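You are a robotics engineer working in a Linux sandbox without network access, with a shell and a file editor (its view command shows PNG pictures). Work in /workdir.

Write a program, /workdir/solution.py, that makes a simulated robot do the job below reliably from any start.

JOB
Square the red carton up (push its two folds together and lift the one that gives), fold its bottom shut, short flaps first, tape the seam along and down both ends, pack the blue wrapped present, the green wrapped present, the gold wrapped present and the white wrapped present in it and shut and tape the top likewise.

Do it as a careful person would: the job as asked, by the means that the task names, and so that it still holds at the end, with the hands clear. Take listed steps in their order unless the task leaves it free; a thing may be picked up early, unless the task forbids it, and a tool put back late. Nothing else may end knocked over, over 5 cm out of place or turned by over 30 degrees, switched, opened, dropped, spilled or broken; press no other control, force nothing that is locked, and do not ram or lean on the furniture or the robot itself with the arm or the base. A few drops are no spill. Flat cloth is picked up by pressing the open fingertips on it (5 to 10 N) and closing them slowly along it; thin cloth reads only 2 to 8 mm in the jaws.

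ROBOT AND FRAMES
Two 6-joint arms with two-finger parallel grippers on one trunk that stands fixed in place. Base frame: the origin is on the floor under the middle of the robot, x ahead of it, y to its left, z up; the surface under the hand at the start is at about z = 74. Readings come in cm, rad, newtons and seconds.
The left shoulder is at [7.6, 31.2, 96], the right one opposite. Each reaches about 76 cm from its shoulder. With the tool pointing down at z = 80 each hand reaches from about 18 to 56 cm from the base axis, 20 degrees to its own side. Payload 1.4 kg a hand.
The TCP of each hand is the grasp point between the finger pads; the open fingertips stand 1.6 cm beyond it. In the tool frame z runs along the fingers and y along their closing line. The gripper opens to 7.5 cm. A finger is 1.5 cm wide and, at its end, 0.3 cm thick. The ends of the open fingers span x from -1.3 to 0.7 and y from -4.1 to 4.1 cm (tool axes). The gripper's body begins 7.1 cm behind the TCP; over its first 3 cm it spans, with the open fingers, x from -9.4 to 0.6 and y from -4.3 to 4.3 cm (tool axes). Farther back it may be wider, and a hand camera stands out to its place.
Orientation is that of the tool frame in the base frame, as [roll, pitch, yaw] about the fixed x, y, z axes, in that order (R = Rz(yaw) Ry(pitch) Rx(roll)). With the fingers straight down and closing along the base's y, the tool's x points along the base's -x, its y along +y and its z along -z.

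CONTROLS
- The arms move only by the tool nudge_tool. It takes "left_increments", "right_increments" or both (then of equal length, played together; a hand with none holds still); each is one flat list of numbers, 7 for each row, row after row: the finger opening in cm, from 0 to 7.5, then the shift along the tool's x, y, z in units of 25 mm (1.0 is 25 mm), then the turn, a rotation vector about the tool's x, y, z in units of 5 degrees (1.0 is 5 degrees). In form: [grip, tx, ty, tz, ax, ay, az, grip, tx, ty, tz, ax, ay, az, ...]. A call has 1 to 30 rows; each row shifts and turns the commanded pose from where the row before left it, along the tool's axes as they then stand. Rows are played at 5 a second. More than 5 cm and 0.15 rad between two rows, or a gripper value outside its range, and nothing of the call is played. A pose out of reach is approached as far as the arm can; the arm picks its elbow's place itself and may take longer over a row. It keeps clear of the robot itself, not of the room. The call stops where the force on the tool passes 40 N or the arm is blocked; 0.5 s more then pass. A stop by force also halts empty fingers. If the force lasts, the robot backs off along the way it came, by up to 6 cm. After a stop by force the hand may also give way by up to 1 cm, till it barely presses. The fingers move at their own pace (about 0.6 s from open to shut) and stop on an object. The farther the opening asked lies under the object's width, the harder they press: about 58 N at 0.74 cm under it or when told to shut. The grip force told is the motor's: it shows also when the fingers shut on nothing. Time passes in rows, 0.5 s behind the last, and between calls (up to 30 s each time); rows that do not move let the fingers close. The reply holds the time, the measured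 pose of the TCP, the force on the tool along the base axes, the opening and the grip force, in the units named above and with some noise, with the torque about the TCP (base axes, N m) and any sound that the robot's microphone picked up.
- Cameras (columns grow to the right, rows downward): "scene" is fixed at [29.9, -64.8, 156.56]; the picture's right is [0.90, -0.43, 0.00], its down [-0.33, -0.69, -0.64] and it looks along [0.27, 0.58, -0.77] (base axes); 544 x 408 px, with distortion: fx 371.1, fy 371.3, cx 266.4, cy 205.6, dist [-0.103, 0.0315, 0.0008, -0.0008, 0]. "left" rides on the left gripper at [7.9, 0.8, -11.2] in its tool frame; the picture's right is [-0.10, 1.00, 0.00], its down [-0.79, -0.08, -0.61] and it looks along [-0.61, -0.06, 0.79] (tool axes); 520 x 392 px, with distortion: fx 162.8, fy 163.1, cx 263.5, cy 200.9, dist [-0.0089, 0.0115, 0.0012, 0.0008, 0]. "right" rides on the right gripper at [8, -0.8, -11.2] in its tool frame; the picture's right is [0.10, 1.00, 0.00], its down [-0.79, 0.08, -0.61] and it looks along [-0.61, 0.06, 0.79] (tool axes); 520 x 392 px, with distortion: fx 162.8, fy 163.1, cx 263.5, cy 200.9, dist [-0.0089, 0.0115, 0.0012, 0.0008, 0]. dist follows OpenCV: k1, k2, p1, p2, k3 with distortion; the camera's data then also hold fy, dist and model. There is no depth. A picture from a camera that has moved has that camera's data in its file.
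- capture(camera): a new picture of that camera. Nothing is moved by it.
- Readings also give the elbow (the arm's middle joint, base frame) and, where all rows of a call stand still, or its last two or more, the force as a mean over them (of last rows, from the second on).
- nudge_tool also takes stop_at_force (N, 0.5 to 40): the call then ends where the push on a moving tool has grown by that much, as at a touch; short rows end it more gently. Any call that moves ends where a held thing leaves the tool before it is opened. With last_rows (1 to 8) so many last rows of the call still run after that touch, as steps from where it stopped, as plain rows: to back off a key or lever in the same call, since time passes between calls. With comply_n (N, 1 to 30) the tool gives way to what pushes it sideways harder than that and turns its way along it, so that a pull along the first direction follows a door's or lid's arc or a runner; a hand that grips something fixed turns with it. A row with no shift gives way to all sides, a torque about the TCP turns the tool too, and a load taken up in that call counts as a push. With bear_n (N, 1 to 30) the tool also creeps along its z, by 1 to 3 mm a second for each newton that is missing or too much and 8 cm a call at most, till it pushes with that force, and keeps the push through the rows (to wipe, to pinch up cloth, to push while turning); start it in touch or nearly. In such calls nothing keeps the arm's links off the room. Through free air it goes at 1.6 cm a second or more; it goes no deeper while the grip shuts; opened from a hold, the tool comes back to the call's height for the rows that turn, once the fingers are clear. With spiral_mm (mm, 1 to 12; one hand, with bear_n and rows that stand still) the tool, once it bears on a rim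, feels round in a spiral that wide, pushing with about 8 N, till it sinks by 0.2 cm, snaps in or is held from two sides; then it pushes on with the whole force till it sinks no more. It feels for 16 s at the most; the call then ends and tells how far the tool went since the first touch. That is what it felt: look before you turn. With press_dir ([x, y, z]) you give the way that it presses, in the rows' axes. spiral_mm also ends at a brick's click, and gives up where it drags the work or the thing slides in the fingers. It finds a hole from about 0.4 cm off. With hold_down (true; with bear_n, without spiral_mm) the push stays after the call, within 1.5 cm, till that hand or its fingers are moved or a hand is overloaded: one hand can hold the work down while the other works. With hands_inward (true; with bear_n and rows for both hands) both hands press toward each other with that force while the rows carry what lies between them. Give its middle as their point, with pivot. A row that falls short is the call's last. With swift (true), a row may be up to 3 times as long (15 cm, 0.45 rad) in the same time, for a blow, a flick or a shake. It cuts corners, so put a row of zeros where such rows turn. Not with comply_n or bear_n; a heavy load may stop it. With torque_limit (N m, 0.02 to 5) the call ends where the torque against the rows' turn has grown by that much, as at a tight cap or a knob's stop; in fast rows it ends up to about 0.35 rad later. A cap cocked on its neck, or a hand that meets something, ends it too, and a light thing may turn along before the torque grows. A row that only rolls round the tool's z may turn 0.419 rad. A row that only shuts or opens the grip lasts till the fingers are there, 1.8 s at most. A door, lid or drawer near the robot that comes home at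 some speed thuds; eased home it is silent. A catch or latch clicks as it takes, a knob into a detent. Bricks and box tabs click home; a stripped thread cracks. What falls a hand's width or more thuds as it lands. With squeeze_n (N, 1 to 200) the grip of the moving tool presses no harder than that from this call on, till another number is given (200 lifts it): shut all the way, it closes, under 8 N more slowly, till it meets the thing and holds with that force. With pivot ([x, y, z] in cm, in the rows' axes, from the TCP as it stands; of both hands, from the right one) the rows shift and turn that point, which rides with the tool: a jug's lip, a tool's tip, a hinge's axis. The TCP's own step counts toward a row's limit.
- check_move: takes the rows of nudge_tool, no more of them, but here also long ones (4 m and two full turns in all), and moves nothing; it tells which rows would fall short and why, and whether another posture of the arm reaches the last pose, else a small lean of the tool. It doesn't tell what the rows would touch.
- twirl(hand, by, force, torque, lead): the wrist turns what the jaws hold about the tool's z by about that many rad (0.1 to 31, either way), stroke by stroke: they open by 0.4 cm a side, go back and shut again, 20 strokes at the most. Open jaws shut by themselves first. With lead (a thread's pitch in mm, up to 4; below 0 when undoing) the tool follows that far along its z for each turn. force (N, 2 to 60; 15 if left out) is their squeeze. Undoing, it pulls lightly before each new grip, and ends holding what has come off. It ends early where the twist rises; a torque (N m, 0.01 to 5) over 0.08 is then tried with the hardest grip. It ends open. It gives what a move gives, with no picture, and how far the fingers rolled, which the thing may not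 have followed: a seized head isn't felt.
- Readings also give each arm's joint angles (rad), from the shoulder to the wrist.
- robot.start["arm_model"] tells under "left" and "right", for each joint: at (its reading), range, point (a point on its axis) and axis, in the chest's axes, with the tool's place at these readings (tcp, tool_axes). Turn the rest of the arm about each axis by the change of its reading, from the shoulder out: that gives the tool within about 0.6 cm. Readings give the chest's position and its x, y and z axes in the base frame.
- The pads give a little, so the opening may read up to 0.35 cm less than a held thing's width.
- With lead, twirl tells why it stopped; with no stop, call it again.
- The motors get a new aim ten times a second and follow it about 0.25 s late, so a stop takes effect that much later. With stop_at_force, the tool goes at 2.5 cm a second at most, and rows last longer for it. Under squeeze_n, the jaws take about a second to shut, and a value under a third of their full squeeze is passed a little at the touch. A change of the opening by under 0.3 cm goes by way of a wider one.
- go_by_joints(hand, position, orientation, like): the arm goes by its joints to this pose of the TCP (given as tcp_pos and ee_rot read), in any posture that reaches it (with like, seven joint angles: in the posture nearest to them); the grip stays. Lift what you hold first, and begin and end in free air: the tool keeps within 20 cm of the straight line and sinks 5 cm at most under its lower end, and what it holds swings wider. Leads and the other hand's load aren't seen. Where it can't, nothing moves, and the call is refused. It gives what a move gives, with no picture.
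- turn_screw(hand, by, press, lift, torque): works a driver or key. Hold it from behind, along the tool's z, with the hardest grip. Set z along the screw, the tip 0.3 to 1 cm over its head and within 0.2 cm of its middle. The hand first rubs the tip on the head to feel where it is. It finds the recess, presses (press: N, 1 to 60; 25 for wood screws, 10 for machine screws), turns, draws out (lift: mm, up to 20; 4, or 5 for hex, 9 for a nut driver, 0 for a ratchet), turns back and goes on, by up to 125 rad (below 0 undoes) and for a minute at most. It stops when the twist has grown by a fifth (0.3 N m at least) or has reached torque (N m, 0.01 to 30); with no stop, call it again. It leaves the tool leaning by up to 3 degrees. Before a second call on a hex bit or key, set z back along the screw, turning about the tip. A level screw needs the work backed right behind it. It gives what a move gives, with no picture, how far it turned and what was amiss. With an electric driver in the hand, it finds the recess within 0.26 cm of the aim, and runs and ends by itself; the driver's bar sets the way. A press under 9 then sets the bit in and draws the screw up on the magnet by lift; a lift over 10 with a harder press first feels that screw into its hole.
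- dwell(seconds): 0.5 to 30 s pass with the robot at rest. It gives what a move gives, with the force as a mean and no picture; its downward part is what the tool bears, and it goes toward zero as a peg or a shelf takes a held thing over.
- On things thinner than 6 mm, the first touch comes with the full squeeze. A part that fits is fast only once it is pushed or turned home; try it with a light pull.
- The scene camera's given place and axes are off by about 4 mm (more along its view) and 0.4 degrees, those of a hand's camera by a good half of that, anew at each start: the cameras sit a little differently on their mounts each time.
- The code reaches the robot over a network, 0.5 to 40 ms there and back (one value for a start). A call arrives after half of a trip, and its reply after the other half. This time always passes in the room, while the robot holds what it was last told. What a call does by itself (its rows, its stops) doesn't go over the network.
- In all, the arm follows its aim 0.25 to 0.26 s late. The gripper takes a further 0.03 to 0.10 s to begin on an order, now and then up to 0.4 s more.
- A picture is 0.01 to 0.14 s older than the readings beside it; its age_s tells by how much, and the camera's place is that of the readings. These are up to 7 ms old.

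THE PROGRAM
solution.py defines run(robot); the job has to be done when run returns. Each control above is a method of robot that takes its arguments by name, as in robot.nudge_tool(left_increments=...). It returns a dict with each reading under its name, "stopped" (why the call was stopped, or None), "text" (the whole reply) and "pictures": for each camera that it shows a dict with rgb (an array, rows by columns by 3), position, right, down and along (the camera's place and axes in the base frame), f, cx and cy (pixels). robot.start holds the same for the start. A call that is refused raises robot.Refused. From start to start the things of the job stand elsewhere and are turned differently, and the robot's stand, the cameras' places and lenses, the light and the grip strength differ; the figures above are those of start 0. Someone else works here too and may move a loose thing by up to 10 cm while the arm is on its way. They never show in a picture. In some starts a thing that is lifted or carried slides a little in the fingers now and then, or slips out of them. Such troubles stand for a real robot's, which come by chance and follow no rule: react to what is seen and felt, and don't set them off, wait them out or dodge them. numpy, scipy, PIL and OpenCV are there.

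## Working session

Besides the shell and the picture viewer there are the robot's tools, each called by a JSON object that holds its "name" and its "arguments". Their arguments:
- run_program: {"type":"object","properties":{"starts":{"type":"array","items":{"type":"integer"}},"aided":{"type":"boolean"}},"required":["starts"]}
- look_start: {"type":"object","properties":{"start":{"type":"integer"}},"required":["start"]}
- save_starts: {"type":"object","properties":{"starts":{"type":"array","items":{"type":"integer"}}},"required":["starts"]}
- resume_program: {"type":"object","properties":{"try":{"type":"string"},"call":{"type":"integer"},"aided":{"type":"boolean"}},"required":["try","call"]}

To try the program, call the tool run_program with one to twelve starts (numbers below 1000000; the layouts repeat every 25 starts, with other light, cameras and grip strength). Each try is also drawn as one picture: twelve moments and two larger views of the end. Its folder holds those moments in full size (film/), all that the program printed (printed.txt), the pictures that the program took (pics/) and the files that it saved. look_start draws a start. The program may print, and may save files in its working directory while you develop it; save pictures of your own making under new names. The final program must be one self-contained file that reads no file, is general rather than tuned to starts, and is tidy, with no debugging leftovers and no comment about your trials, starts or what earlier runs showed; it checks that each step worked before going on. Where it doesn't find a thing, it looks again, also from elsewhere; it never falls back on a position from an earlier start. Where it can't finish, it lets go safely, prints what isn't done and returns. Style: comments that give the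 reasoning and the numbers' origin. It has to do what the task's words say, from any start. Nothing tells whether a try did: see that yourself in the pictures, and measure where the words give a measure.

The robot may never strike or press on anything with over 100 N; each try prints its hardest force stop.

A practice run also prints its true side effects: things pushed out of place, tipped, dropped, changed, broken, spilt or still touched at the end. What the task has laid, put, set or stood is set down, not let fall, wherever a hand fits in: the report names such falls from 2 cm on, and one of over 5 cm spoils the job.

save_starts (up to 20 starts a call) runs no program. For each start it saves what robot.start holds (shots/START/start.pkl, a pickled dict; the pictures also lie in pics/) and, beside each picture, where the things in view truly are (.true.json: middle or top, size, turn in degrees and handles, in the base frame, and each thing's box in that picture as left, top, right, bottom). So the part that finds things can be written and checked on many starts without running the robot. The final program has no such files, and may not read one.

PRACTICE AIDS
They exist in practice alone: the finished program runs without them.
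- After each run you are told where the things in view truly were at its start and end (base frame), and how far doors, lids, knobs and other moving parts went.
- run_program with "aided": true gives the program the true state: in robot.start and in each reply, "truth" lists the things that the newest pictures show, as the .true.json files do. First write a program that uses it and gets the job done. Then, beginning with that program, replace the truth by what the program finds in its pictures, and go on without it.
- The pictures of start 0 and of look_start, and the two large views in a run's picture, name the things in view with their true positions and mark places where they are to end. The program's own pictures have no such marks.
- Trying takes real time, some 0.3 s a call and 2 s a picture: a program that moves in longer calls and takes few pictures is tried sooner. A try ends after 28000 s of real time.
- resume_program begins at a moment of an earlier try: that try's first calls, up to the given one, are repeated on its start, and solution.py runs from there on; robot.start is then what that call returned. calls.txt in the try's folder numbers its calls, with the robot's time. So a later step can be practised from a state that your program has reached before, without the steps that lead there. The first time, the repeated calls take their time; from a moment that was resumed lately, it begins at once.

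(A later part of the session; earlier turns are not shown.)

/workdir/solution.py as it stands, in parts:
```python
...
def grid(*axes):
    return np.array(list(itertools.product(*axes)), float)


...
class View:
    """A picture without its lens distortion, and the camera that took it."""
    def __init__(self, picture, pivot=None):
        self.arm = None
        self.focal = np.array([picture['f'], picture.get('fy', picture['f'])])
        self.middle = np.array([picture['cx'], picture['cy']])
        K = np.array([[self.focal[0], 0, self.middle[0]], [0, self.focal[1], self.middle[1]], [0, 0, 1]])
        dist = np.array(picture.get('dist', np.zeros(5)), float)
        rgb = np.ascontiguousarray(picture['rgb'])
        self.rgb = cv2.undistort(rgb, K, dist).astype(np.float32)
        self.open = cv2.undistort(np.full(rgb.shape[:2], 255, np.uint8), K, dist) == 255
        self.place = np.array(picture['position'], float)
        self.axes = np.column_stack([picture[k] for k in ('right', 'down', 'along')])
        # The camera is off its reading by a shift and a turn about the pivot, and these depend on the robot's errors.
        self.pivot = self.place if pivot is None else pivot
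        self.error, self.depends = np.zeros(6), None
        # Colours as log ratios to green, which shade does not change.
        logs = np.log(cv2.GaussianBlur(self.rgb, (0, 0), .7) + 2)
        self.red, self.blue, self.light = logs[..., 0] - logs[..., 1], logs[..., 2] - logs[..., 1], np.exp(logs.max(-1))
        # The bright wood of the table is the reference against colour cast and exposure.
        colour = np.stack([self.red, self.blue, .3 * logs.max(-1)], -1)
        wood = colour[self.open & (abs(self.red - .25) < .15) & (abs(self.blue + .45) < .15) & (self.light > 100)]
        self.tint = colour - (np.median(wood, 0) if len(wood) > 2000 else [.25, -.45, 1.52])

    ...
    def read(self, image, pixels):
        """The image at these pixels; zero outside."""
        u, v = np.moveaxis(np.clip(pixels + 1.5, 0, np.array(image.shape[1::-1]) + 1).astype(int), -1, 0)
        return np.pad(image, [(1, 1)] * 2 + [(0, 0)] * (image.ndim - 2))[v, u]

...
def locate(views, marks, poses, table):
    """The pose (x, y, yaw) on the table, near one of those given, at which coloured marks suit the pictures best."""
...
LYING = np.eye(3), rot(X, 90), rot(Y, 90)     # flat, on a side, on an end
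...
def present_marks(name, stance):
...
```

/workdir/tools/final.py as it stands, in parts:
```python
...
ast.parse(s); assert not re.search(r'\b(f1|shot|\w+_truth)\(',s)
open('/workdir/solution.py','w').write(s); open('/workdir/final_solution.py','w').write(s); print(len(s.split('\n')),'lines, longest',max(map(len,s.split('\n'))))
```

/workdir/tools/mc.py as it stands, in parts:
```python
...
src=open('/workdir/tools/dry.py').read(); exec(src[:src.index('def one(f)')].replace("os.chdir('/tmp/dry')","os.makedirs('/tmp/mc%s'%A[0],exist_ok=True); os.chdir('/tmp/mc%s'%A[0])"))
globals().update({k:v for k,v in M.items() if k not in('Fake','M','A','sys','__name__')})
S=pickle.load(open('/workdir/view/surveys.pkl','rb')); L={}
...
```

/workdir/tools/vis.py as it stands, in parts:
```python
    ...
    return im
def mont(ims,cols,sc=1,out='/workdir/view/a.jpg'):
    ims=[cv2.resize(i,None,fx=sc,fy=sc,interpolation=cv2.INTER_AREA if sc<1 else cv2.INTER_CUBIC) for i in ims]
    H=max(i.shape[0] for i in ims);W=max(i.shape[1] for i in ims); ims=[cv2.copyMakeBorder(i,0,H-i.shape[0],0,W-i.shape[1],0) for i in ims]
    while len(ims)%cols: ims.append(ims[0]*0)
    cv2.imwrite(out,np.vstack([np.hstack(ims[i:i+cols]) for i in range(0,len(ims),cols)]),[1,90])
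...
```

{"name": "run_program", "arguments": {"starts": [192,194,196,197,198,199,200,212,214,220]}}

```text
start 192: the program ran to its end; ended at 1222 s after 692 calls; force stops 0; side effects: none; picture: runs/082_start192/film.png
truly, at the start (base frame, cm): red carton middle [50.1, -16.0, 74.2], turned -87.0 degrees; wrapped present middle [50.5, 9.4, 75.9], turned 167.0 degrees; red carton inside top [45.6, -16.3, 82.3], turned -87.0 degrees; wrapped present middle [38.5, 12.7, 76.0], turned 81.0 degrees; wrapped present middle [67.4, -5.3, 75.7], turned 79.0 degrees; wrapped present middle [66.3, 7.3, 76.0], turned -107.0 degrees; red carton front bottom flap middle [41.0, -16.5, 74.2], turned to 0.0 degrees (shut 90.0, open 0.0); red carton left bottom flap middle [41.2, -13.5, 74.8], turned to 0.0 degrees (shut 90.0, open 0.0); red carton back bottom flap middle [41.8, -32.5, 75.1], turned to 0.0 degrees (shut 90.0, open 0.0); red carton right bottom flap middle [42.4, -35.5, 74.5], turned to -0.0 degrees (shut 90.0, open 0.0); red carton left wall middle [49.9, -13.0, 74.8], turned to 2.0 degrees (shut 90.0, open 0.0); red carton back wall middle [51.0, -32.0, 75.1], turned to 178.0 degrees (shut 90.0, open 0.0); red carton right wall middle [51.1, -35.0, 74.5], turned to 2.0 degrees (shut 90.0, open 0.0); red carton left top flap middle [58.6, -12.5, 74.8], turned to 0.0 degrees (shut 90.0, open 0.0); red carton front top flap middle [59.2, -15.5, 74.2], turned to 0.0 degrees (shut 90.0, open 0.0); red carton back top flap middle [60.1, -31.5, 75.1], turned to 0.0 degrees (shut 90.0, open 0.0)
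truly, at the end (base frame, cm): red carton middle [39.8, -19.6, 79.2], turned 147.0 degrees; red carton right top flap middle [38.3, -8.8, 83.9], turned to 90.0 degrees (shut 90.0, open 0.0); red carton front top flap middle [42.0, -16.2, 84.3], turned to 90.2 degrees (shut 90.0, open 0.0); red carton right wall middle [34.9, -6.6, 79.2], turned to 89.8 degrees (shut 90.0, open 0.0); red carton back top flap middle [46.5, -9.3, 84.3], turned to 90.3 degrees (shut 90.0, open 0.0); red carton left top flap middle [50.2, -16.7, 83.9], turned to 90.0 degrees (shut 90.0, open 0.0); red carton back wall middle [48.8, -5.9, 79.2], turned to 90.2 degrees (shut 90.0, open 0.0); red carton left wall middle [53.6, -18.9, 79.2], turned to 89.8 degrees (shut 90.0, open 0.0); blue tape gun middle [58.8, -51.2, 76.9], turned 34.0 degrees
truly, parts that move: red carton front bottom flap turns from 90 (shut) to 0 (open) degrees: 0 at the start, -0.6 to 90.3 on the way, 90 at the end; red carton left bottom flap turns from 90 (shut) to 0 (open) degrees: 0 at the start, 0 to 121.9 on the way, 89.7 at the end; red carton back bottom flap turns from 90 (shut) to 0 (open) degrees: 0 at the start, -0.3 to 90.3 on the way, 90 at the end; red carton right bottom flap turns from 90 (shut) to 0 (open) degrees: -0 at the start, -0 to 136.8 on the way, 89.7 at the end; red carton left wall turns from 90 (shut) to 0 (open) degrees: 2 at the start, 2 to 135 on the way, 89.8 at the end; red carton back wall turns from 90 (shut) to 0 (open) degrees: 178 at the start, 45 to 178 on the way, 90.2 at the end; red carton right wall turns from 90 (shut) to 0 (open) degrees: 2 at the start, 2 to 135 on the way, 89.8 at the end; red carton left top flap turns from 90 (shut) to 0 (open) degrees: 0 at the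 start, 0 to 125.6 on the way, 90 at the end
Beginning an action anew, because the gun has slipped from the hand.
The carton is packed and taped.

start 194: the program ran to its end; ended at 1949 s after 1421 calls; force stops 0; side effects: none; picture: runs/082_start194/film.png
truly, at the start (base frame, cm): wrapped present middle [31.7, -6.1, 75.9], turned -2.0 degrees; red carton inside top [44.2, -23.0, 82.3], turned -98.0 degrees; wrapped present middle [34.2, 6.6, 76.0], turned 147.0 degrees; wrapped present middle [53.5, -5.9, 75.7], turned 152.0 degrees; wrapped present middle [58.6, 4.5, 76.0], turned 3.0 degrees; red carton front bottom flap middle [39.5, -22.4, 74.2], turned to 0.0 degrees (shut 90.0, open 0.0); red carton left bottom flap middle [40.3, -19.5, 74.8], turned to 0.0 degrees (shut 90.0, open 0.0); red carton back bottom flap middle [37.4, -38.2, 75.1], turned to 0.0 degrees (shut 90.0, open 0.0); red carton left wall middle [49.0, -20.6, 74.8], turned to 2.0 degrees (shut 90.0, open 0.0); red carton right bottom flap middle [37.4, -41.3, 74.5], turned to -0.0 degrees (shut 90.0, open 0.0); red carton back wall middle [46.5, -39.5, 75.1], turned to 178.0 degrees (shut 90.0, open 0.0); red carton right wall middle [46.0, -42.5, 74.5], turned to 2.0 degrees (shut 90.0, open 0.0); red carton left top flap middle [57.6, -21.8, 74.8], turned to 0.0 degrees (shut 90.0, open 0.0); red carton front top flap middle [57.6, -24.8, 74.2], turned to 0.0 degrees (shut 90.0, open 0.0); red carton back top flap middle [55.5, -40.7, 75.1], turned to 0.0 degrees (shut 90.0, open 0.0); red carton right top flap middle [54.7, -43.6, 74.5], turned to -0.0 degrees (shut 90.0, open 0.0)
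truly, at the end (base frame, cm): red carton middle [42.7, -14.0, 87.1], turned 131.0 degrees; wrapped present middle [26.0, -0.4, 75.9], turned 52.0 degrees; red carton back bottom flap middle [29.9, -24.2, 96.3], turned to -0.1 degrees (shut 90.0, open 0.0); red carton left bottom flap middle [42.9, -26.5, 95.7], turned to 18.5 degrees (shut 90.0, open 0.0); red carton back wall middle [29.9, -24.2, 87.1], turned to 92.4 degrees (shut 90.0, open 0.0); red carton left wall middle [43.7, -27.5, 87.1], turned to 87.6 degrees (shut 90.0, open 0.0); red carton right bottom flap middle [31.5, -13.8, 92.4], turned to 81.6 degrees (shut 90.0, open 0.0); red carton front bottom flap middle [42.7, -13.9, 96.2], turned to -0.2 degrees (shut 90.0, open 0.0); red carton right wall middle [29.0, -10.7, 87.1], turned to 87.6 degrees (shut 90.0, open 0.0); red carton back top flap middle [29.8, -24.3, 78.0], turned to -2.2 degrees (shut 90.0, open 0.0); red carton left top flap middle [43.6, -27.5, 78.4], turned to 0.0 degrees (shut 90.0, open 0.0); red carton front top flap middle [42.3, -14.3, 78.0], turned to 6.3 degrees (shut 90.0, open 0.0); blue tape gun middle [43.6, -60.5, 76.9], turned 20.0 degrees
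truly, parts that move: red carton front bottom flap turns from 90 (shut) to 0 (open) degrees: 0 at the start, -4.1 to 2.6 on the way, -0.2 at the end; red carton left bottom flap turns from 90 (shut) to 0 (open) degrees: 0 at the start, 0 to 47.8 on the way, 18.5 at the end; red carton back bottom flap turns from 90 (shut) to 0 (open) degrees: 0 at the start, -1.7 to 3 on the way, -0.1 at the end; red carton left wall turns from 90 (shut) to 0 (open) degrees: 2 at the start, 2 to 135 on the way, 87.6 at the end; red carton right bottom flap turns from 90 (shut) to 0 (open) degrees: -0 at the start, -0 to 137 on the way, 81.6 at the end; red carton back wall turns from 90 (shut) to 0 (open) degrees: 178 at the start, 45 to 178 on the way, 92.4 at the end; red carton right wall turns from 90 (shut) to 0 (open) degrees: 2 at the start, 2 to 135 on the way, 87.6 at the end; red carton left top flap turns from 90 (shut) to 0 (open) degrees: 0 at the start, 0 to 0 on the way, 0 at the end
Beginning an action anew, because the fingers slipped off the fold.
Beginning an action anew, because the fingers slipped off the fold.
Beginning an action anew, because the fingers slipped off the fold.
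Beginning an action anew, because a flap does not fold.
Beginning an action anew, because the fingers slid down the flap.
Beginning an action anew, because the fingers slid down the flap.
Beginning an action anew, because the fingers slid down the flap.
Beginning an action anew, because the fingers slid down the flap.
Beginning an action anew, because the carton is not where it was put.
Beginning an action anew, because the left flap jams on the short ones.
Beginning an action anew, because the left flap jams on the short ones.
Beginning an action anew, because the left flap jams on the short ones.
Beginning an action anew, because the left flap jams on the short ones.
Beginning an action anew, because the carton is not where it was put.
Beginning an action anew, because the left flap jams on the short ones.
Beginning an action anew, because the carton is not where it was put.
Beginning an action anew, because the left flap jams on the short ones.
Stopped while folding the bottom shut: the carton is not where it was put. Not done: folding the bottom shut, taping the bottom, turning the carton over, packing the blue present, packing the green present, packing the gold present, packing the white present, folding the top shut, taping the top, putting the tape gun back.

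start 196: the program ran to its end; ended at 1030 s after 587 calls; force stops 0; side effects: none; picture: runs/082_start196/film.png
truly, at the start (base frame, cm): red carton middle [41.6, -10.3, 74.2], turned -83.0 degrees; wrapped present middle [34.5, 11.7, 75.9], turned 43.0 degrees; red carton inside top [37.2, -10.9, 82.3], turned -83.0 degrees; wrapped present middle [40.6, 25.3, 76.0], turned 15.0 degrees; wrapped present middle [54.5, 6.0, 75.7], turned -2.0 degrees; wrapped present middle [54.7, 18.6, 76.0], turned 50.0 degrees; red carton left bottom flap middle [32.5, -8.4, 74.8], turned to 0.0 degrees (shut 90.0, open 0.0); red carton front bottom flap middle [32.5, -11.5, 74.2], turned to 0.0 degrees (shut 90.0, open 0.0); red carton left wall middle [41.2, -7.3, 74.8], turned to 2.0 degrees (shut 90.0, open 0.0); red carton back bottom flap middle [34.5, -27.3, 75.1], turned to 0.0 degrees (shut 90.0, open 0.0); red carton back wall middle [43.6, -26.2, 75.1], turned to 178.0 degrees (shut 90.0, open 0.0); red carton left top flap middle [49.9, -6.3, 74.8], turned to 0.0 degrees (shut 90.0, open 0.0); red carton front top flap middle [50.6, -9.2, 74.2], turned to 0.0 degrees (shut 90.0, open 0.0); red carton back top flap middle [52.6, -25.1, 75.1], turned to 0.0 degrees (shut 90.0, open 0.0)
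truly, at the end (base frame, cm): red carton middle [38.7, -19.9, 79.2], turned 147.0 degrees; red carton front top flap middle [40.9, -16.4, 84.3], turned to 90.2 degrees (shut 90.0, open 0.0); red carton right top flap middle [37.1, -9.2, 83.9], turned to 89.9 degrees (shut 90.0, open 0.0); red carton right wall middle [33.7, -7.0, 79.2], turned to 90.1 degrees (shut 90.0, open 0.0); red carton back top flap middle [45.4, -9.5, 84.3], turned to 90.2 degrees (shut 90.0, open 0.0); red carton left top flap middle [49.1, -16.8, 83.9], turned to 89.9 degrees (shut 90.0, open 0.0); red carton back wall middle [47.5, -6.1, 79.2], turned to 89.9 degrees (shut 90.0, open 0.0); blue tape gun middle [54.9, -54.6, 76.9], turned -1.0 degrees
truly, parts that move: red carton left bottom flap turns from 90 (shut) to 0 (open) degrees: 0 at the start, 0 to 120.2 on the way, 89.7 at the end; red carton front bottom flap turns from 90 (shut) to 0 (open) degrees: 0 at the start, 0 to 90.3 on the way, 90 at the end; red carton left wall turns from 90 (shut) to 0 (open) degrees: 2 at the start, 2 to 135 on the way, 90.1 at the end; red carton back bottom flap turns from 90 (shut) to 0 (open) degrees: 0 at the start, -0.3 to 90.3 on the way, 90 at the end; red carton back wall turns from 90 (shut) to 0 (open) degrees: 178 at the start, 45 to 178 on the way, 89.9 at the end; red carton left top flap turns from 90 (shut) to 0 (open) degrees: 0 at the start, 0 to 122.5 on the way, 89.9 at the end; red carton front top flap turns from 90 (shut) to 0 (open) degrees: 0 at the start, -1.1 to 90.3 on the way, 90.2 at the end; red carton back top flap turns from 90 (shut) to 0 (open) degrees: 0 at the start, -1.3 to 90.3 on the way, 90.2 at the end
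The carton is packed and taped.

start 197: the program ran to its end; ended at 1336 s after 793 calls; force stops 0; side effects: present gold was dropped, not set down; wrapped present was let fall 7 cm into its place; picture: runs/082_start197/film.png
truly, at the start (base frame, cm): red carton middle [49.8, -12.5, 74.2], turned -90.0 degrees; wrapped present middle [35.1, 5.3, 75.9], turned 116.0 degrees; red carton inside top [45.3, -12.5, 82.3], turned -90.0 degrees; wrapped present middle [43.5, 18.0, 76.0], turned 130.0 degrees; wrapped present middle [52.7, 20.1, 75.7], turned 98.0 degrees; wrapped present middle [62.0, 18.2, 76.0], turned -156.0 degrees; red carton left bottom flap middle [41.1, -9.5, 74.8], turned to 0.0 degrees (shut 90.0, open 0.0); red carton front bottom flap middle [40.7, -12.5, 74.2], turned to 0.0 degrees (shut 90.0, open 0.0); red carton back bottom flap middle [40.7, -28.5, 75.1], turned to 0.0 degrees (shut 90.0, open 0.0); red carton left wall middle [49.8, -9.5, 74.8], turned to 2.0 degrees (shut 90.0, open 0.0); red carton right bottom flap middle [41.1, -31.5, 74.5], turned to -0.0 degrees (shut 90.0, open 0.0); red carton back wall middle [49.8, -28.5, 75.1], turned to 178.0 degrees (shut 90.0, open 0.0); red carton left top flap middle [58.5, -9.5, 74.8], turned to 0.0 degrees (shut 90.0, open 0.0); red carton front top flap middle [58.9, -12.5, 74.2], turned to 0.0 degrees (shut 90.0, open 0.0); red carton back top flap middle [58.9, -28.5, 75.1], turned to 0.0 degrees (shut 90.0, open 0.0)
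truly, at the end (base frame, cm): red carton middle [44.8, -20.4, 79.3], turned -164.0 degrees; wrapped present middle [36.3, -9.4, 76.6], turned 16.0 degrees; red carton inside top [42.6, -12.6, 74.8], turned -164.0 degrees; wrapped present middle [38.2, -17.5, 76.7], turned 14.0 degrees; wrapped present middle [48.7, 11.2, 75.7], turned 24.0 degrees; wrapped present middle [53.5, 15.1, 78.0], turned -153.0 degrees; red carton back top flap middle [40.4, -4.6, 88.4], turned to 0.0 degrees (shut 90.0, open 0.0); red carton front top flap middle [44.8, -20.4, 88.4], turned to -0.3 degrees (shut 90.0, open 0.0); red carton right top flap middle [31.8, -15.6, 88.0], turned to -0.7 degrees (shut 90.0, open 0.0); red carton back wall middle [40.4, -4.7, 79.2], turned to 89.9 degrees (shut 90.0, open 0.0); red carton right wall middle [31.8, -15.6, 79.2], turned to 90.1 degrees (shut 90.0, open 0.0); red carton left top flap middle [53.3, -9.5, 88.0], turned to 0.3 degrees (shut 90.0, open 0.0); blue tape gun middle [50.3, -55.8, 76.9], turned 32.0 degrees; red carton back bottom flap middle [41.5, -8.6, 74.2], turned to 89.9 degrees (shut 90.0, open 0.0); red carton left wall middle [53.4, -9.5, 79.2], turned to 90.1 degrees (shut 90.0, open 0.0); red carton left bottom flap middle [49.4, -10.6, 74.6], turned to 89.7 degrees (shut 90.0, open 0.0)
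truly, parts that move: red carton left bottom flap turns from 90 (shut) to 0 (open) degrees: 0 at the start, 0 to 127.6 on the way, 89.7 at the end; red carton front bottom flap turns from 90 (shut) to 0 (open) degrees: 0 at the start, -0.5 to 90.3 on the way, 90 at the end; red carton back bottom flap turns from 90 (shut) to 0 (open) degrees: 0 at the start, -0.4 to 90.3 on the way, 89.9 at the end; red carton left wall turns from 90 (shut) to 0 (open) degrees: 2 at the start, 2 to 135 on the way, 90.1 at the end; red carton right bottom flap turns from 90 (shut) to 0 (open) degrees: -0 at the start, -0 to 135.5 on the way, 89.7 at the end; red carton back wall turns from 90 (shut) to 0 (open) degrees: 178 at the start, 45 to 178 on the way, 89.9 at the end; red carton left top flap turns from 90 (shut) to 0 (open) degrees: 0 at the start, 0 to 0.3 on the way, 0.3 at the end; red carton front top flap turns from 90 (shut) to 0 (open) degrees: 0 at the start, -1.2 to 2.7 on the way, -0.3 at the end
Beginning an action anew, because the tape does not stick to the far wall.
Beginning an action anew, because the tape does not run down the end.
Beginning an action anew, because the gold present has slipped from the hand.
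Beginning an action anew, because the white present has slipped from the hand.
Beginning an action anew, because the white present cannot be reached.
Beginning an action anew, because the white present does not lie still.
Beginning an action anew, because the white present does not lie still.
Beginning an action anew, because the white present does not lie still.
Beginning an action anew, because the white present does not lie still.
Beginning an action anew, because the white present does not lie still.
Beginning an action anew, because the white present does not lie still.
Beginning an action anew, because the white present does not lie still.
Stopped while packing the white present: the white present does not lie still. Not done: packing the white present, folding the top shut, taping the top, putting the tape gun back.

start 198: the program ran to its end; ended at 1054 s after 599 calls; force stops 0; side effects: none; picture: runs/082_start198/film.png
truly, at the start (base frame, cm): red carton middle [43.3, -9.2, 74.2], turned -83.0 degrees; wrapped present middle [33.8, 10.3, 75.9], turned -31.0 degrees; red carton inside top [38.9, -9.8, 82.3], turned -83.0 degrees; wrapped present middle [36.4, 21.5, 76.0], turned -84.0 degrees; wrapped present middle [55.6, 10.6, 75.7], turned -178.0 degrees; wrapped present middle [47.5, 19.4, 76.0], turned 54.0 degrees; red carton left bottom flap middle [34.3, -7.4, 74.8], turned to 0.0 degrees (shut 90.0, open 0.0); red carton front bottom flap middle [34.3, -10.4, 74.2], turned to 0.0 degrees (shut 90.0, open 0.0); red carton left wall middle [42.9, -6.3, 74.8], turned to 2.0 degrees (shut 90.0, open 0.0); red carton back bottom flap middle [36.3, -26.3, 75.1], turned to 0.0 degrees (shut 90.0, open 0.0); red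 carton right bottom flap middle [37.1, -29.2, 74.5], turned to -0.0 degrees (shut 90.0, open 0.0); red carton back wall middle [45.4, -25.1, 75.1], turned to 178.0 degrees (shut 90.0, open 0.0); red carton left top flap middle [51.6, -5.1, 74.8], turned to 0.0 degrees (shut 90.0, open 0.0); red carton front top flap middle [52.4, -8.1, 74.2], turned to 0.0 degrees (shut 90.0, open 0.0); red carton right wall middle [45.8, -28.1, 74.5], turned to 2.0 degrees (shut 90.0, open 0.0); red carton back top flap middle [54.4, -23.9, 75.1], turned to 0.0 degrees (shut 90.0, open 0.0)
truly, at the end (base frame, cm): red carton middle [40.4, -18.5, 79.2], turned 147.0 degrees; red carton right top flap middle [39.0, -7.9, 83.9], turned to 89.9 degrees (shut 90.0, open 0.0); red carton right wall middle [35.7, -5.6, 79.2], turned to 91.0 degrees (shut 90.0, open 0.0); red carton front top flap middle [42.7, -15.1, 84.3], turned to 90.2 degrees (shut 90.0, open 0.0); red carton back top flap middle [47.4, -8.3, 84.3], turned to 90.2 degrees (shut 90.0, open 0.0); red carton left top flap middle [51.0, -15.5, 83.9], turned to 89.9 degrees (shut 90.0, open 0.0); red carton back wall middle [49.6, -4.9, 79.2], turned to 89.0 degrees (shut 90.0, open 0.0); blue tape gun middle [55.8, -48.4, 76.9], turned 7.0 degrees
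truly, parts that move: red carton left bottom flap turns from 90 (shut) to 0 (open) degrees: 0 at the start, 0 to 119.5 on the way, 89.7 at the end; red carton front bottom flap turns from 90 (shut) to 0 (open) degrees: 0 at the start, -0.3 to 90.3 on the way, 90 at the end; red carton left wall turns from 90 (shut) to 0 (open) degrees: 2 at the start, 2 to 135 on the way, 91 at the end; red carton back bottom flap turns from 90 (shut) to 0 (open) degrees: 0 at the start, -0.2 to 90.3 on the way, 90 at the end; red carton right bottom flap turns from 90 (shut) to 0 (open) degrees: -0 at the start, -0 to 135 on the way, 89.7 at the end; red carton back wall turns from 90 (shut) to 0 (open) degrees: 178 at the start, 45 to 178 on the way, 89 at the end; red carton left top flap turns from 90 (shut) to 0 (open) degrees: 0 at the start, 0 to 119.8 on the way, 89.9 at the end; red carton front top flap turns from 90 (shut) to 0 (open) degrees: 0 at the start, -2.6 to 90.3 on the way, 90.2 at the end
Beginning an action anew, because the white present was not lifted.
The carton is packed and taped.

start 199: the program ran to its end; ended at 1069 s after 605 calls; force stops 0; side effects: none; picture: runs/082_start199/film.png
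truly, at the start (base frame, cm): red carton middle [40.3, -21.3, 74.2], turned -77.0 degrees; wrapped present middle [34.2, -1.0, 75.9], turned 21.0 degrees; red carton inside top [36.0, -22.3, 82.3], turned -77.0 degrees; wrapped present middle [40.0, 11.4, 76.0], turned 12.0 degrees; wrapped present middle [50.2, 1.0, 75.7], turned -18.0 degrees; wrapped present middle [59.9, 5.1, 76.0], turned -115.0 degrees; red carton back bottom flap middle [35.0, -38.9, 75.1], turned to 0.0 degrees (shut 90.0, open 0.0); red carton front bottom flap middle [31.4, -23.3, 74.2], turned to 0.0 degrees (shut 90.0, open 0.0); red carton back wall middle [43.9, -36.9, 75.1], turned to 178.0 degrees (shut 90.0, open 0.0); red carton left bottom flap middle [31.2, -20.3, 74.8], turned to 0.0 degrees (shut 90.0, open 0.0); red carton left wall middle [39.7, -18.3, 74.8], turned to 2.0 degrees (shut 90.0, open 0.0); red carton back top flap middle [52.8, -34.8, 75.1], turned to 0.0 degrees (shut 90.0, open 0.0); red carton front top flap middle [49.3, -19.2, 74.2], turned to 0.0 degrees (shut 90.0, open 0.0); red carton left top flap middle [48.2, -16.4, 74.8], turned to 0.0 degrees (shut 90.0, open 0.0); kettle switch middle [63.8, 46.3, 85.8], turned to 0.0 degrees (shut 0.0, open 14.0); blue tape gun middle [49.4, -58.9, 76.9], turned -17.0 degrees
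truly, at the end (base frame, cm): red carton middle [39.8, -19.1, 79.2], turned 146.0 degrees; red carton front top flap middle [42.1, -15.7, 84.3], turned to 90.2 degrees (shut 90.0, open 0.0); red carton right top flap middle [38.5, -8.3, 83.9], turned to 90.0 degrees (shut 90.0, open 0.0); red carton right wall middle [35.1, -6.0, 79.2], turned to 90.1 degrees (shut 90.0, open 0.0); red carton back top flap middle [46.7, -8.9, 84.3], turned to 90.2 degrees (shut 90.0, open 0.0); red carton left top flap middle [50.3, -16.3, 83.9], turned to 90.0 degrees (shut 90.0, open 0.0); red carton back wall middle [49.0, -5.5, 79.2], turned to 89.9 degrees (shut 90.0, open 0.0); blue tape gun middle [49.6, -58.6, 76.9], turned -18.0 degrees
truly, parts that move: red carton back bottom flap turns from 90 (shut) to 0 (open) degrees: 0 at the start, -0.9 to 90.3 on the way, 90 at the end; red carton front bottom flap turns from 90 (shut) to 0 (open) degrees: 0 at the start, -0.5 to 90.3 on the way, 90 at the end; red carton back wall turns from 90 (shut) to 0 (open) degrees: 178 at the start, 45 to 178 on the way, 89.9 at the end; red carton left bottom flap turns from 90 (shut) to 0 (open) degrees: 0 at the start, 0 to 121.5 on the way, 89.7 at the end; red carton left wall turns from 90 (shut) to 0 (open) degrees: 2 at the start, 2 to 135 on the way, 90.1 at the end; red carton back top flap turns from 90 (shut) to 0 (open) degrees: 0 at the start, -0.8 to 90.3 on the way, 90.2 at the end; red carton front top flap turns from 90 (shut) to 0 (open) degrees: 0 at the start, -0.9 to 90.3 on the way, 90.2 at the end; red carton left top flap turns from 90 (shut) to 0 (open) degrees: 0 at the start, -0.5 to 124.7 on the way, 90 at the end
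The carton is packed and taped.

start 200: the program ran to its end; ended at 1177 s after 658 calls; force stops 0; side effects: none; picture: runs/082_start200/film.png
truly, at the start (base frame, cm): red carton middle [48.7, -10.9, 74.2], turned -76.0 degrees; wrapped present middle [49.8, 21.9, 75.9], turned 5.0 degrees; red carton inside top [44.4, -12.0, 82.3], turned -76.0 degrees; wrapped present middle [35.5, 23.5, 76.0], turned 139.0 degrees; wrapped present middle [60.2, 10.0, 75.7], turned -127.0 degrees; wrapped present middle [62.8, 22.3, 76.0], turned -41.0 degrees; red carton left bottom flap middle [39.5, -10.1, 74.8], turned to 0.0 degrees (shut 90.0, open 0.0); red carton front bottom flap middle [39.8, -13.1, 74.2], turned to 0.0 degrees (shut 90.0, open 0.0); red carton left wall middle [48.0, -8.0, 74.8], turned to 2.0 degrees (shut 90.0, open 0.0); red carton back bottom flap middle [43.6, -28.6, 75.1], turned to 0.0 degrees (shut 90.0, open 0.0); red carton left top flap middle [56.5, -5.9, 74.8], turned to 0.0 degrees (shut 90.0, open 0.0); red carton front top flap middle [57.6, -8.7, 74.2], turned to 0.0 degrees (shut 90.0, open 0.0); red carton back wall middle [52.5, -26.4, 75.1], turned to 178.0 degrees (shut 90.0, open 0.0); red carton back top flap middle [61.4, -24.3, 75.1], turned to 0.0 degrees (shut 90.0, open 0.0)
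truly, at the end (base frame, cm): red carton middle [38.7, -19.3, 79.2], turned 147.0 degrees; red carton front top flap middle [40.9, -15.9, 84.3], turned to 90.2 degrees (shut 90.0, open 0.0); red carton right top flap middle [37.1, -8.4, 83.9], turned to 89.9 degrees (shut 90.0, open 0.0); red carton right wall middle [33.7, -6.2, 79.2], turned to 89.0 degrees (shut 90.0, open 0.0); red carton back top flap middle [45.2, -8.8, 84.3], turned to 90.2 degrees (shut 90.0, open 0.0); red carton left top flap middle [49.0, -16.3, 83.9], turned to 89.9 degrees (shut 90.0, open 0.0); red carton back wall middle [47.4, -5.4, 79.2], turned to 91.0 degrees (shut 90.0, open 0.0); blue tape gun middle [51.7, -50.0, 76.9], turned 11.0 degrees; red carton front bottom flap middle [40.9, -15.9, 74.2], turned to 90.0 degrees (shut 90.0, open 0.0)
truly, parts that move: red carton left bottom flap turns from 90 (shut) to 0 (open) degrees: 0 at the start, 0 to 121.3 on the way, 89.7 at the end; red carton front bottom flap turns from 90 (shut) to 0 (open) degrees: 0 at the start, 0 to 90.3 on the way, 90 at the end; red carton left wall turns from 90 (shut) to 0 (open) degrees: 2 at the start, 2 to 135 on the way, 89 at the end; red carton back bottom flap turns from 90 (shut) to 0 (open) degrees: 0 at the start, 0 to 90.3 on the way, 90 at the end; red carton left top flap turns from 90 (shut) to 0 (open) degrees: 0 at the start, -3.1 to 124.8 on the way, 89.9 at the end; red carton front top flap turns from 90 (shut) to 0 (open) degrees: 0 at the start, -1.8 to 90.3 on the way, 90.2 at the end; red carton back wall turns from 90 (shut) to 0 (open) degrees: 178 at the start, 45 to 178 on the way, 91 at the end; red carton back top flap turns from 90 (shut) to 0 (open) degrees: 0 at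 the start, -1.2 to 90.3 on the way, 90.2 at the end
Beginning an action anew, because the gold present cannot be reached.
The carton is packed and taped.

start 212: the program ran to its end; ended at 1121 s after 623 calls; force stops 0; side effects: none; picture: runs/082_start212/film.png
truly, at the start (base frame, cm): red carton middle [36.0, -20.7, 74.2], turned 33.0 degrees; wrapped present middle [27.4, 4.7, 75.9], turned -28.0 degrees; red carton inside top [38.4, -24.5, 82.3], turned 33.0 degrees; wrapped present middle [27.6, 16.2, 76.0], turned 33.0 degrees; wrapped present middle [53.2, 11.2, 75.7], turned -141.0 degrees; wrapped present middle [38.3, 16.3, 76.0], turned -89.0 degrees; red carton left wall middle [33.5, -22.4, 74.8], turned to 2.0 degrees (shut 90.0, open 0.0); red carton left top flap middle [28.7, -15.1, 74.8], turned to 0.0 degrees (shut 90.0, open 0.0); red carton left bottom flap middle [38.2, -29.7, 74.8], turned to 0.0 degrees (shut 90.0, open 0.0); red carton front top flap middle [31.0, -13.1, 74.2], turned to 0.0 degrees (shut 90.0, open 0.0); red carton front bottom flap middle [41.0, -28.4, 74.2], turned to 0.0 degrees (shut 90.0, open 0.0); red carton back wall middle [49.4, -12.0, 75.1], turned to 178.0 degrees (shut 90.0, open 0.0); red carton back top flap middle [44.3, -4.3, 75.1], turned to 0.0 degrees (shut 90.0, open 0.0); red carton back bottom flap middle [54.4, -19.6, 75.1], turned to 0.0 degrees (shut 90.0, open 0.0); blue tape gun middle [49.2, -49.2, 76.9], turned 32.0 degrees
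truly, at the end (base frame, cm): red carton middle [38.3, -19.5, 79.2], turned 147.0 degrees; red carton right top flap middle [36.9, -8.8, 83.9], turned to 89.9 degrees (shut 90.0, open 0.0); red carton front top flap middle [40.6, -16.1, 84.3], turned to 90.1 degrees (shut 90.0, open 0.0); red carton right wall middle [33.5, -6.5, 79.2], turned to 90.3 degrees (shut 90.0, open 0.0); red carton back top flap middle [45.2, -9.3, 84.3], turned to 90.2 degrees (shut 90.0, open 0.0); red carton left top flap middle [48.8, -16.6, 83.9], turned to 89.9 degrees (shut 90.0, open 0.0); blue tape gun middle [48.3, -48.1, 76.9], turned 31.0 degrees; red carton back wall middle [47.4, -5.9, 79.2], turned to 89.7 degrees (shut 90.0, open 0.0); red carton left wall middle [52.2, -18.8, 79.2], turned to 90.3 degrees (shut 90.0, open 0.0)
truly, parts that move: red carton left wall turns from 90 (shut) to 0 (open) degrees: 2 at the start, 2 to 135 on the way, 90.3 at the end; red carton left top flap turns from 90 (shut) to 0 (open) degrees: 0 at the start, -0.4 to 123.4 on the way, 89.9 at the end; red carton left bottom flap turns from 90 (shut) to 0 (open) degrees: 0 at the start, 0 to 123 on the way, 89.7 at the end; red carton front top flap turns from 90 (shut) to 0 (open) degrees: 0 at the start, -1.6 to 90.3 on the way, 90.1 at the end; red carton front bottom flap turns from 90 (shut) to 0 (open) degrees: 0 at the start, 0 to 90.3 on the way, 90 at the end; red carton back wall turns from 90 (shut) to 0 (open) degrees: 178 at the start, 45 to 178 on the way, 89.7 at the end; red carton back top flap turns from 90 (shut) to 0 (open) degrees: 0 at the start, -1.6 to 90.3 on the way, 90.2 at the end; red carton back bottom flap turns from 90 (shut) to 0 (open) degrees: 0 at the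 start, 0 to 90.3 on the way, 89.8 at the end
The carton is packed and taped.

start 214: the program ran to its end; ended at 931 s after 520 calls; force stops 0; side effects: none; picture: runs/082_start214/film.png
truly, at the start (base frame, cm): red carton middle [46.6, -11.7, 74.2], turned -80.0 degrees; wrapped present middle [51.8, 6.0, 75.9], turned 13.0 degrees; red carton inside top [42.2, -12.5, 82.3], turned -80.0 degrees; wrapped present middle [40.5, 14.1, 76.0], turned 101.0 degrees; wrapped present middle [65.4, 8.8, 75.7], turned 51.0 degrees; wrapped present middle [50.2, 15.1, 76.0], turned 168.0 degrees; red carton left bottom flap middle [37.5, -10.3, 74.8], turned to 0.0 degrees (shut 90.0, open 0.0); red carton front bottom flap middle [37.6, -13.3, 74.2], turned to 0.0 degrees (shut 90.0, open 0.0); red carton left wall middle [46.1, -8.7, 74.8], turned to 2.0 degrees (shut 90.0, open 0.0); red carton back bottom flap middle [40.5, -29.1, 75.1], turned to 0.0 degrees (shut 90.0, open 0.0); red carton back wall middle [49.5, -27.4, 75.1], turned to 178.0 degrees (shut 90.0, open 0.0); red carton left top flap middle [54.7, -7.2, 74.8], turned to 0.0 degrees (shut 90.0, open 0.0); red carton front top flap middle [55.6, -10.1, 74.2], turned to 0.0 degrees (shut 90.0, open 0.0); red carton back top flap middle [58.5, -25.8, 75.1], turned to 0.0 degrees (shut 90.0, open 0.0)
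truly, at the end (base frame, cm): red carton middle [42.2, -5.6, 79.3], turned 15.0 degrees; wrapped present middle [49.4, -16.2, 76.6], turned 18.0 degrees; wrapped present middle [42.3, 15.8, 76.0], turned 100.0 degrees; wrapped present middle [55.6, 19.4, 75.7], turned 10.0 degrees; wrapped present middle [48.1, 20.4, 76.0], turned -170.0 degrees; red carton left top flap middle [33.6, -16.4, 88.0], turned to 0.4 degrees (shut 90.0, open 0.0); red carton back top flap middle [46.6, -21.3, 88.4], turned to 0.6 degrees (shut 90.0, open 0.0); red carton front top flap middle [42.2, -5.5, 88.4], turned to -1.0 degrees (shut 90.0, open 0.0); red carton left wall middle [33.6, -16.4, 79.3], turned to 89.5 degrees (shut 90.0, open 0.0); red carton back wall middle [46.6, -21.4, 79.2], turned to 90.5 degrees (shut 90.0, open 0.0); blue tape gun middle [51.5, -53.0, 76.9], turned 37.0 degrees; red carton right top flap middle [55.2, -10.6, 88.0], turned to 0.0 degrees (shut 90.0, open 0.0)
truly, parts that move: red carton left bottom flap turns from 90 (shut) to 0 (open) degrees: 0 at the start, 0 to 124 on the way, 89.9 at the end; red carton front bottom flap turns from 90 (shut) to 0 (open) degrees: 0 at the start, 0 to 90.3 on the way, 90.2 at the end; red carton left wall turns from 90 (shut) to 0 (open) degrees: 2 at the start, 2 to 135 on the way, 89.5 at the end; red carton back bottom flap turns from 90 (shut) to 0 (open) degrees: 0 at the start, -0.5 to 90.3 on the way, 89.8 at the end; red carton back wall turns from 90 (shut) to 0 (open) degrees: 178 at the start, 45 to 178 on the way, 90.5 at the end; red carton left top flap turns from 90 (shut) to 0 (open) degrees: 0 at the start, 0 to 0.4 on the way, 0.4 at the end; red carton front top flap turns from 90 (shut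) to 0 (open) degrees: 0 at the start, -1 to 6.7 on the way, -1 at the end; red carton back top flap turns from 90 (shut) to 0 (open) degrees: 0 at the start, -0.7 to 2.2 on the way, 0.6 at the end
Beginning an action anew, because the hand missed the green present.
Beginning an action anew, because the hand missed the green present.
Beginning an action anew, because the green present cannot be reached.
Beginning an action anew, because the green present cannot be reached.
Beginning an action anew, because the green present cannot be reached.
Beginning an action anew, because the green present cannot be reached.
Beginning an action anew, because the green present cannot be reached.
Beginning an action anew, because the green present cannot be reached.
Beginning an action anew, because the green present cannot be reached.
Stopped while packing the green present: the green present cannot be reached. Not done: packing the green present, packing the gold present, packing the white present, folding the top shut, taping the top, putting the tape gun back.

start 220: the program ran to its end; ended at 1023 s after 608 calls; force stops 0; side effects: none; picture: runs/082_start220/film.png
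truly, at the start (base frame, cm): red carton middle [50.0, -25.4, 74.2], turned -82.0 degrees; wrapped present middle [36.3, -3.8, 75.9], turned -25.0 degrees; red carton inside top [45.6, -26.0, 82.3], turned -82.0 degrees; wrapped present middle [37.4, 7.4, 76.0], turned 32.0 degrees; wrapped present middle [48.6, 0.0, 75.7], turned 151.0 degrees; wrapped present middle [60.1, -0.9, 76.0], turned -8.0 degrees; red carton left bottom flap middle [40.9, -23.6, 74.8], turned to 0.0 degrees (shut 90.0, open 0.0); red carton front bottom flap middle [41.0, -26.6, 74.2], turned to 0.0 degrees (shut 90.0, open 0.0); red carton left wall middle [49.6, -22.4, 74.8], turned to 2.0 degrees (shut 90.0, open 0.0); red carton back bottom flap middle [43.1, -42.4, 75.1], turned to 0.0 degrees (shut 90.0, open 0.0); red carton back wall middle [52.2, -41.2, 75.1], turned to 178.0 degrees (shut 90.0, open 0.0); red carton left top flap middle [58.3, -21.2, 74.8], turned to 0.0 degrees (shut 90.0, open 0.0); red carton front top flap middle [59.1, -24.1, 74.2], turned to 0.0 degrees (shut 90.0, open 0.0); kettle switch middle [63.8, 41.3, 85.8], turned to 0.0 degrees (shut 0.0, open 14.0); red carton back top flap middle [61.2, -40.0, 75.1], turned to 0.0 degrees (shut 90.0, open 0.0); mug middle [60.5, 65.0, 86.7], turned -150.0 degrees
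truly, at the end (base frame, cm): red carton middle [38.4, -22.3, 79.2], turned 147.0 degrees; wrapped present middle [46.3, -22.2, 76.7], turned -30.0 degrees; red carton front top flap middle [40.2, -19.6, 86.8], turned to 52.9 degrees (shut 90.0, open 0.0); red carton left top flap middle [48.9, -19.3, 84.1], turned to 87.7 degrees (shut 90.0, open 0.0); red carton right top flap middle [37.0, -11.7, 84.1], turned to 87.7 degrees (shut 90.0, open 0.0); red carton back top flap middle [45.7, -11.4, 86.8], turned to 52.9 degrees (shut 90.0, open 0.0); red carton right wall middle [33.6, -9.4, 79.2], turned to 90.4 degrees (shut 90.0, open 0.0); red carton back wall middle [47.5, -8.7, 79.2], turned to 89.6 degrees (shut 90.0, open 0.0); blue tape gun middle [44.9, -66.8, 76.9], turned 27.0 degrees
truly, parts that move: red carton left bottom flap turns from 90 (shut) to 0 (open) degrees: 0 at the start, 0 to 119.9 on the way, 89.7 at the end; red carton front bottom flap turns from 90 (shut) to 0 (open) degrees: 0 at the start, -0.1 to 90.3 on the way, 90 at the end; red carton left wall turns from 90 (shut) to 0 (open) degrees: 2 at the start, 2 to 135 on the way, 90.5 at the end; red carton back bottom flap turns from 90 (shut) to 0 (open) degrees: 0 at the start, 0 to 90.3 on the way, 90 at the end; red carton back wall turns from 90 (shut) to 0 (open) degrees: 178 at the start, 45 to 178 on the way, 89.6 at the end; red carton left top flap turns from 90 (shut) to 0 (open) degrees: 0 at the start, -0.9 to 121.3 on the way, 87.7 at the end; red carton front top flap turns from 90 (shut) to 0 (open) degrees: 0 at the start, -1.5 to 90.3 on the way, 52.9 at the end; kettle switch turns from 0 (shut) to 14 (open) degrees: 0 at the start, 0 to 0 on the way, 0 at the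 end
Beginning an action anew, because the gun has slipped from the hand.
Beginning an action anew, because no room or reach for the right hand.
Beginning an action anew, because no room or reach for the right hand.
Beginning an action anew, because no room or reach for the right hand.
Beginning an action anew, because no room or reach for the right hand.
Beginning an action anew, because no room or reach for the right hand.
Beginning an action anew, because no room or reach for the right hand.
Beginning an action anew, because no room or reach for the right hand.
Beginning an action anew, because no room or reach for the right hand.
Stopped while taping the top: no room or reach for the right hand. Not done: taping the top, putting the tape gun back.
```

```bash
cd /workdir; cat > /tmp/g214.py <<'E'
import sys,json,glob,cv2,numpy as np
G={'__name__':'offline'}; exec(open('/workdir/solution.py').read(),G); globals().update({k:v for k,v in G.items() if k!='__name__'})
def load(f):
    j=json.load(open(f[:-4]+'.json')); j['rgb']=cv2.imread(f)[...,::-1].copy(); return j
F=[f for f in sorted(glob.glob('runs/082_start214/pics/*.png')) if int(f.split('/')[-1][:3])>330 and 'scene' not in f]
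ims=[]
for f in F:
    p=load(f)
    if p['position'][2]>99 or p['position'][1]<-5 or len(ims)>=4: continue
    v=View(p,np.array(p['position']))
    a=locate([v],present_marks('green',LYING[0]),grid(np.arange(-13,14)+41,np.arange(-13,14)+14,np.arange(0,180,20)),74.)
    b=locate([v],present_marks('green',LYING[0]),np.array([40.5,14.1,101])+grid(range(-2,3),range(-2,3),(-10,0,10)),74.)
    print(f[-13:],p['position'],a[0].round(1),'%.2f'%a[1],b[0].round(1),'%.2f'%b[1])
    t=cv2.resize(cv2.imread(f),(390,294)); cv2.putText(t,f[-13:],(5,285),0,.6,(0,255,255),2); ims.append(t)
for s in (194,197,214,220):
    ims+=[ims[0]*0]*(4-len(ims))
    t=cv2.resize(cv2.imread('runs/082_start%d/film.png'%s)[600:,53:586],(390,294)); cv2.putText(t,str(s),(5,285),0,.8,(0,255,255),2); ims.append(t)
cv2.imwrite('view/a.jpg',np.vstack([np.hstack(ims[i:i+4]) for i in (0,4)]))
E
timeout 60 python3 /tmp/g214.py; sed -n '/^def on_gun/,/^def flip_gun/p;/^def take_gun/,/^$/p' src/g_tape.py | head -70; grep -n "choose" src/g_tape.py
```

```text
/341_left.png [43.18, 9.05, 88.19] [44.  25.  79.7] 0.00 [37.5 11.1 80.7] 0.00
/348_left.png [37.84, 12.52, 87.15] [ 41.   16.  -10.3] 0.00 [37.5 15.1 85.7] 0.00
/354_left.png [53.82, 14.36, 86.12] [ 39.4  12.6 108.7] 0.18 [ 39.2  12.7 110.2] 0.17
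/361_left.png [48.08, 15.75, 81.63] [46.  18.  29.7] 0.00 [ 37.5  15.6 103.2] 0.00
41:        job.travel(arm, *at(12, *job.choose(arm, tilts, lambda tilt: [at(12, tilt)], 6, cost=abs(tilts[:, 0]) / 100)), 6)
85:    return job.choose(job.right, poses, lambda *pose: ways(pose), 6, ('gun', 'arm'), np.maximum(1 - room / 5, 0) + norm(poses - job.home) / 400, .5)
112:    face, lean, slide = job.choose(arm, options, lambda face, lean, slide: [
174:        heading, dip = job.choose(arm, options, lambda heading, dip: [press(heading, dip - 6, 9), press(heading, dip, .4, force=16)],
204:    way = job.choose(arm, options, lambda *way: [press(*way, 4), press(*way, .4, -14 * Z - 2.5 * ahead)], 0, ('carton', 'arm'), room=1)
```

View /workdir/view/a.jpg

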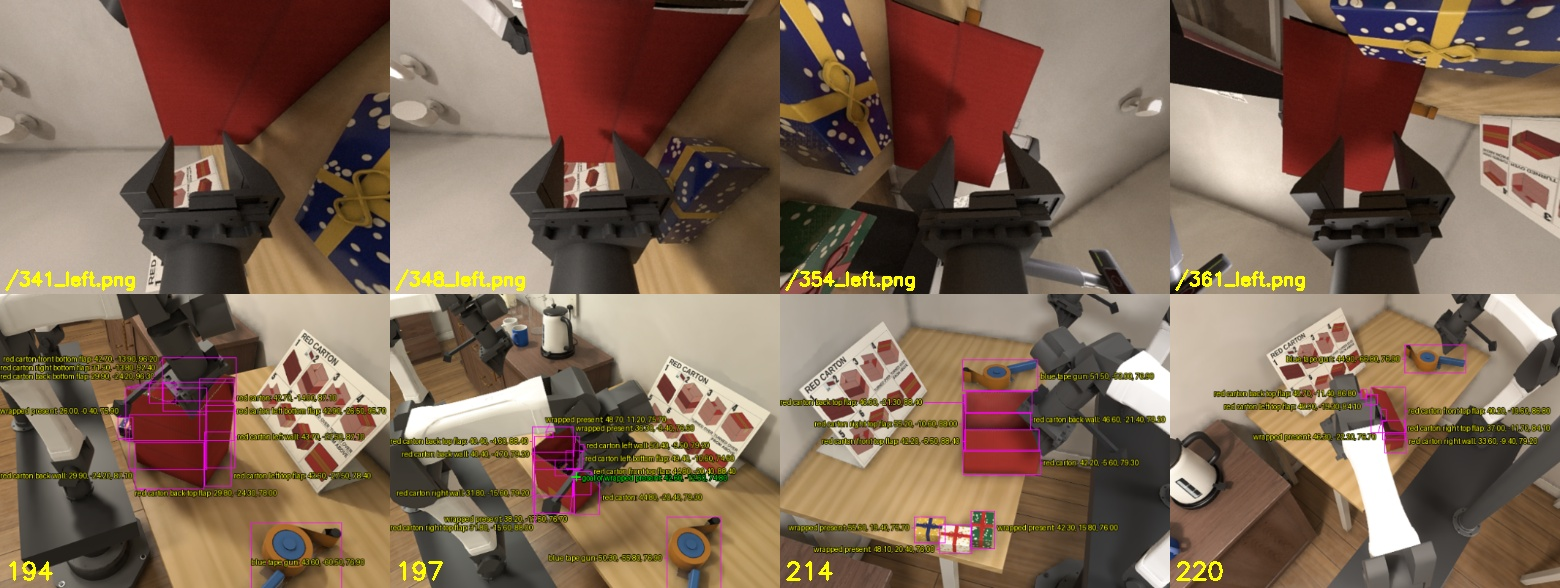

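```bash
cd /workdir; md5sum solution.py /tmp/sol_082.py /tmp/sol_081.py; diff /tmp/sol_081.py solution.py; timeout 60 python3 /tmp/ver.py 082 192 196 198 199 200 212; ls -la view/a.jpg view/b.jpg
```

```text
42385507009459a5b8e05d5afeaa3c11  solution.py
42385507009459a5b8e05d5afeaa3c11  /tmp/sol_082.py
b0139e39f9f0d232ac8b28f22a19579e  /tmp/sol_081.py
1068a1069,1078
>     def still_there(self, name, view):
>         """Whether a present shows where it last lay. A shine on the paper may wash out much of its colour, so half the score will do."""
>         if name == 'gun' or name in self.tumbled:
>             return False
>         poses = self.places[name] + grid(range(-2, 3), range(-2, 3), (-10, 0, 10))
>         pose, score = locate([view], present_marks(name, LYING[0]), poses, self.table)
>         if score > .2:
>             self.note(name, pose)
>         return score > .2
> 
1071c1081,1082
<         if not self.find(name, [self.view(arm)], self.places[name]) and not self.search(name, arm, self.places[name]):
---
>         view, last = self.view(arm), self.places[name]
>         if not (self.find(name, [view], last) or self.still_there(name, view) or self.search(name, arm, last)):
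2193a2205
>     job.travel(arm, *tipped(*option, 0, 7), OPEN)
-rw-r--r-- 1 agent agent 221111 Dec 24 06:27 view/a.jpg
-rw-r--r-- 1 agent agent 185164 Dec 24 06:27 view/b.jpg
```

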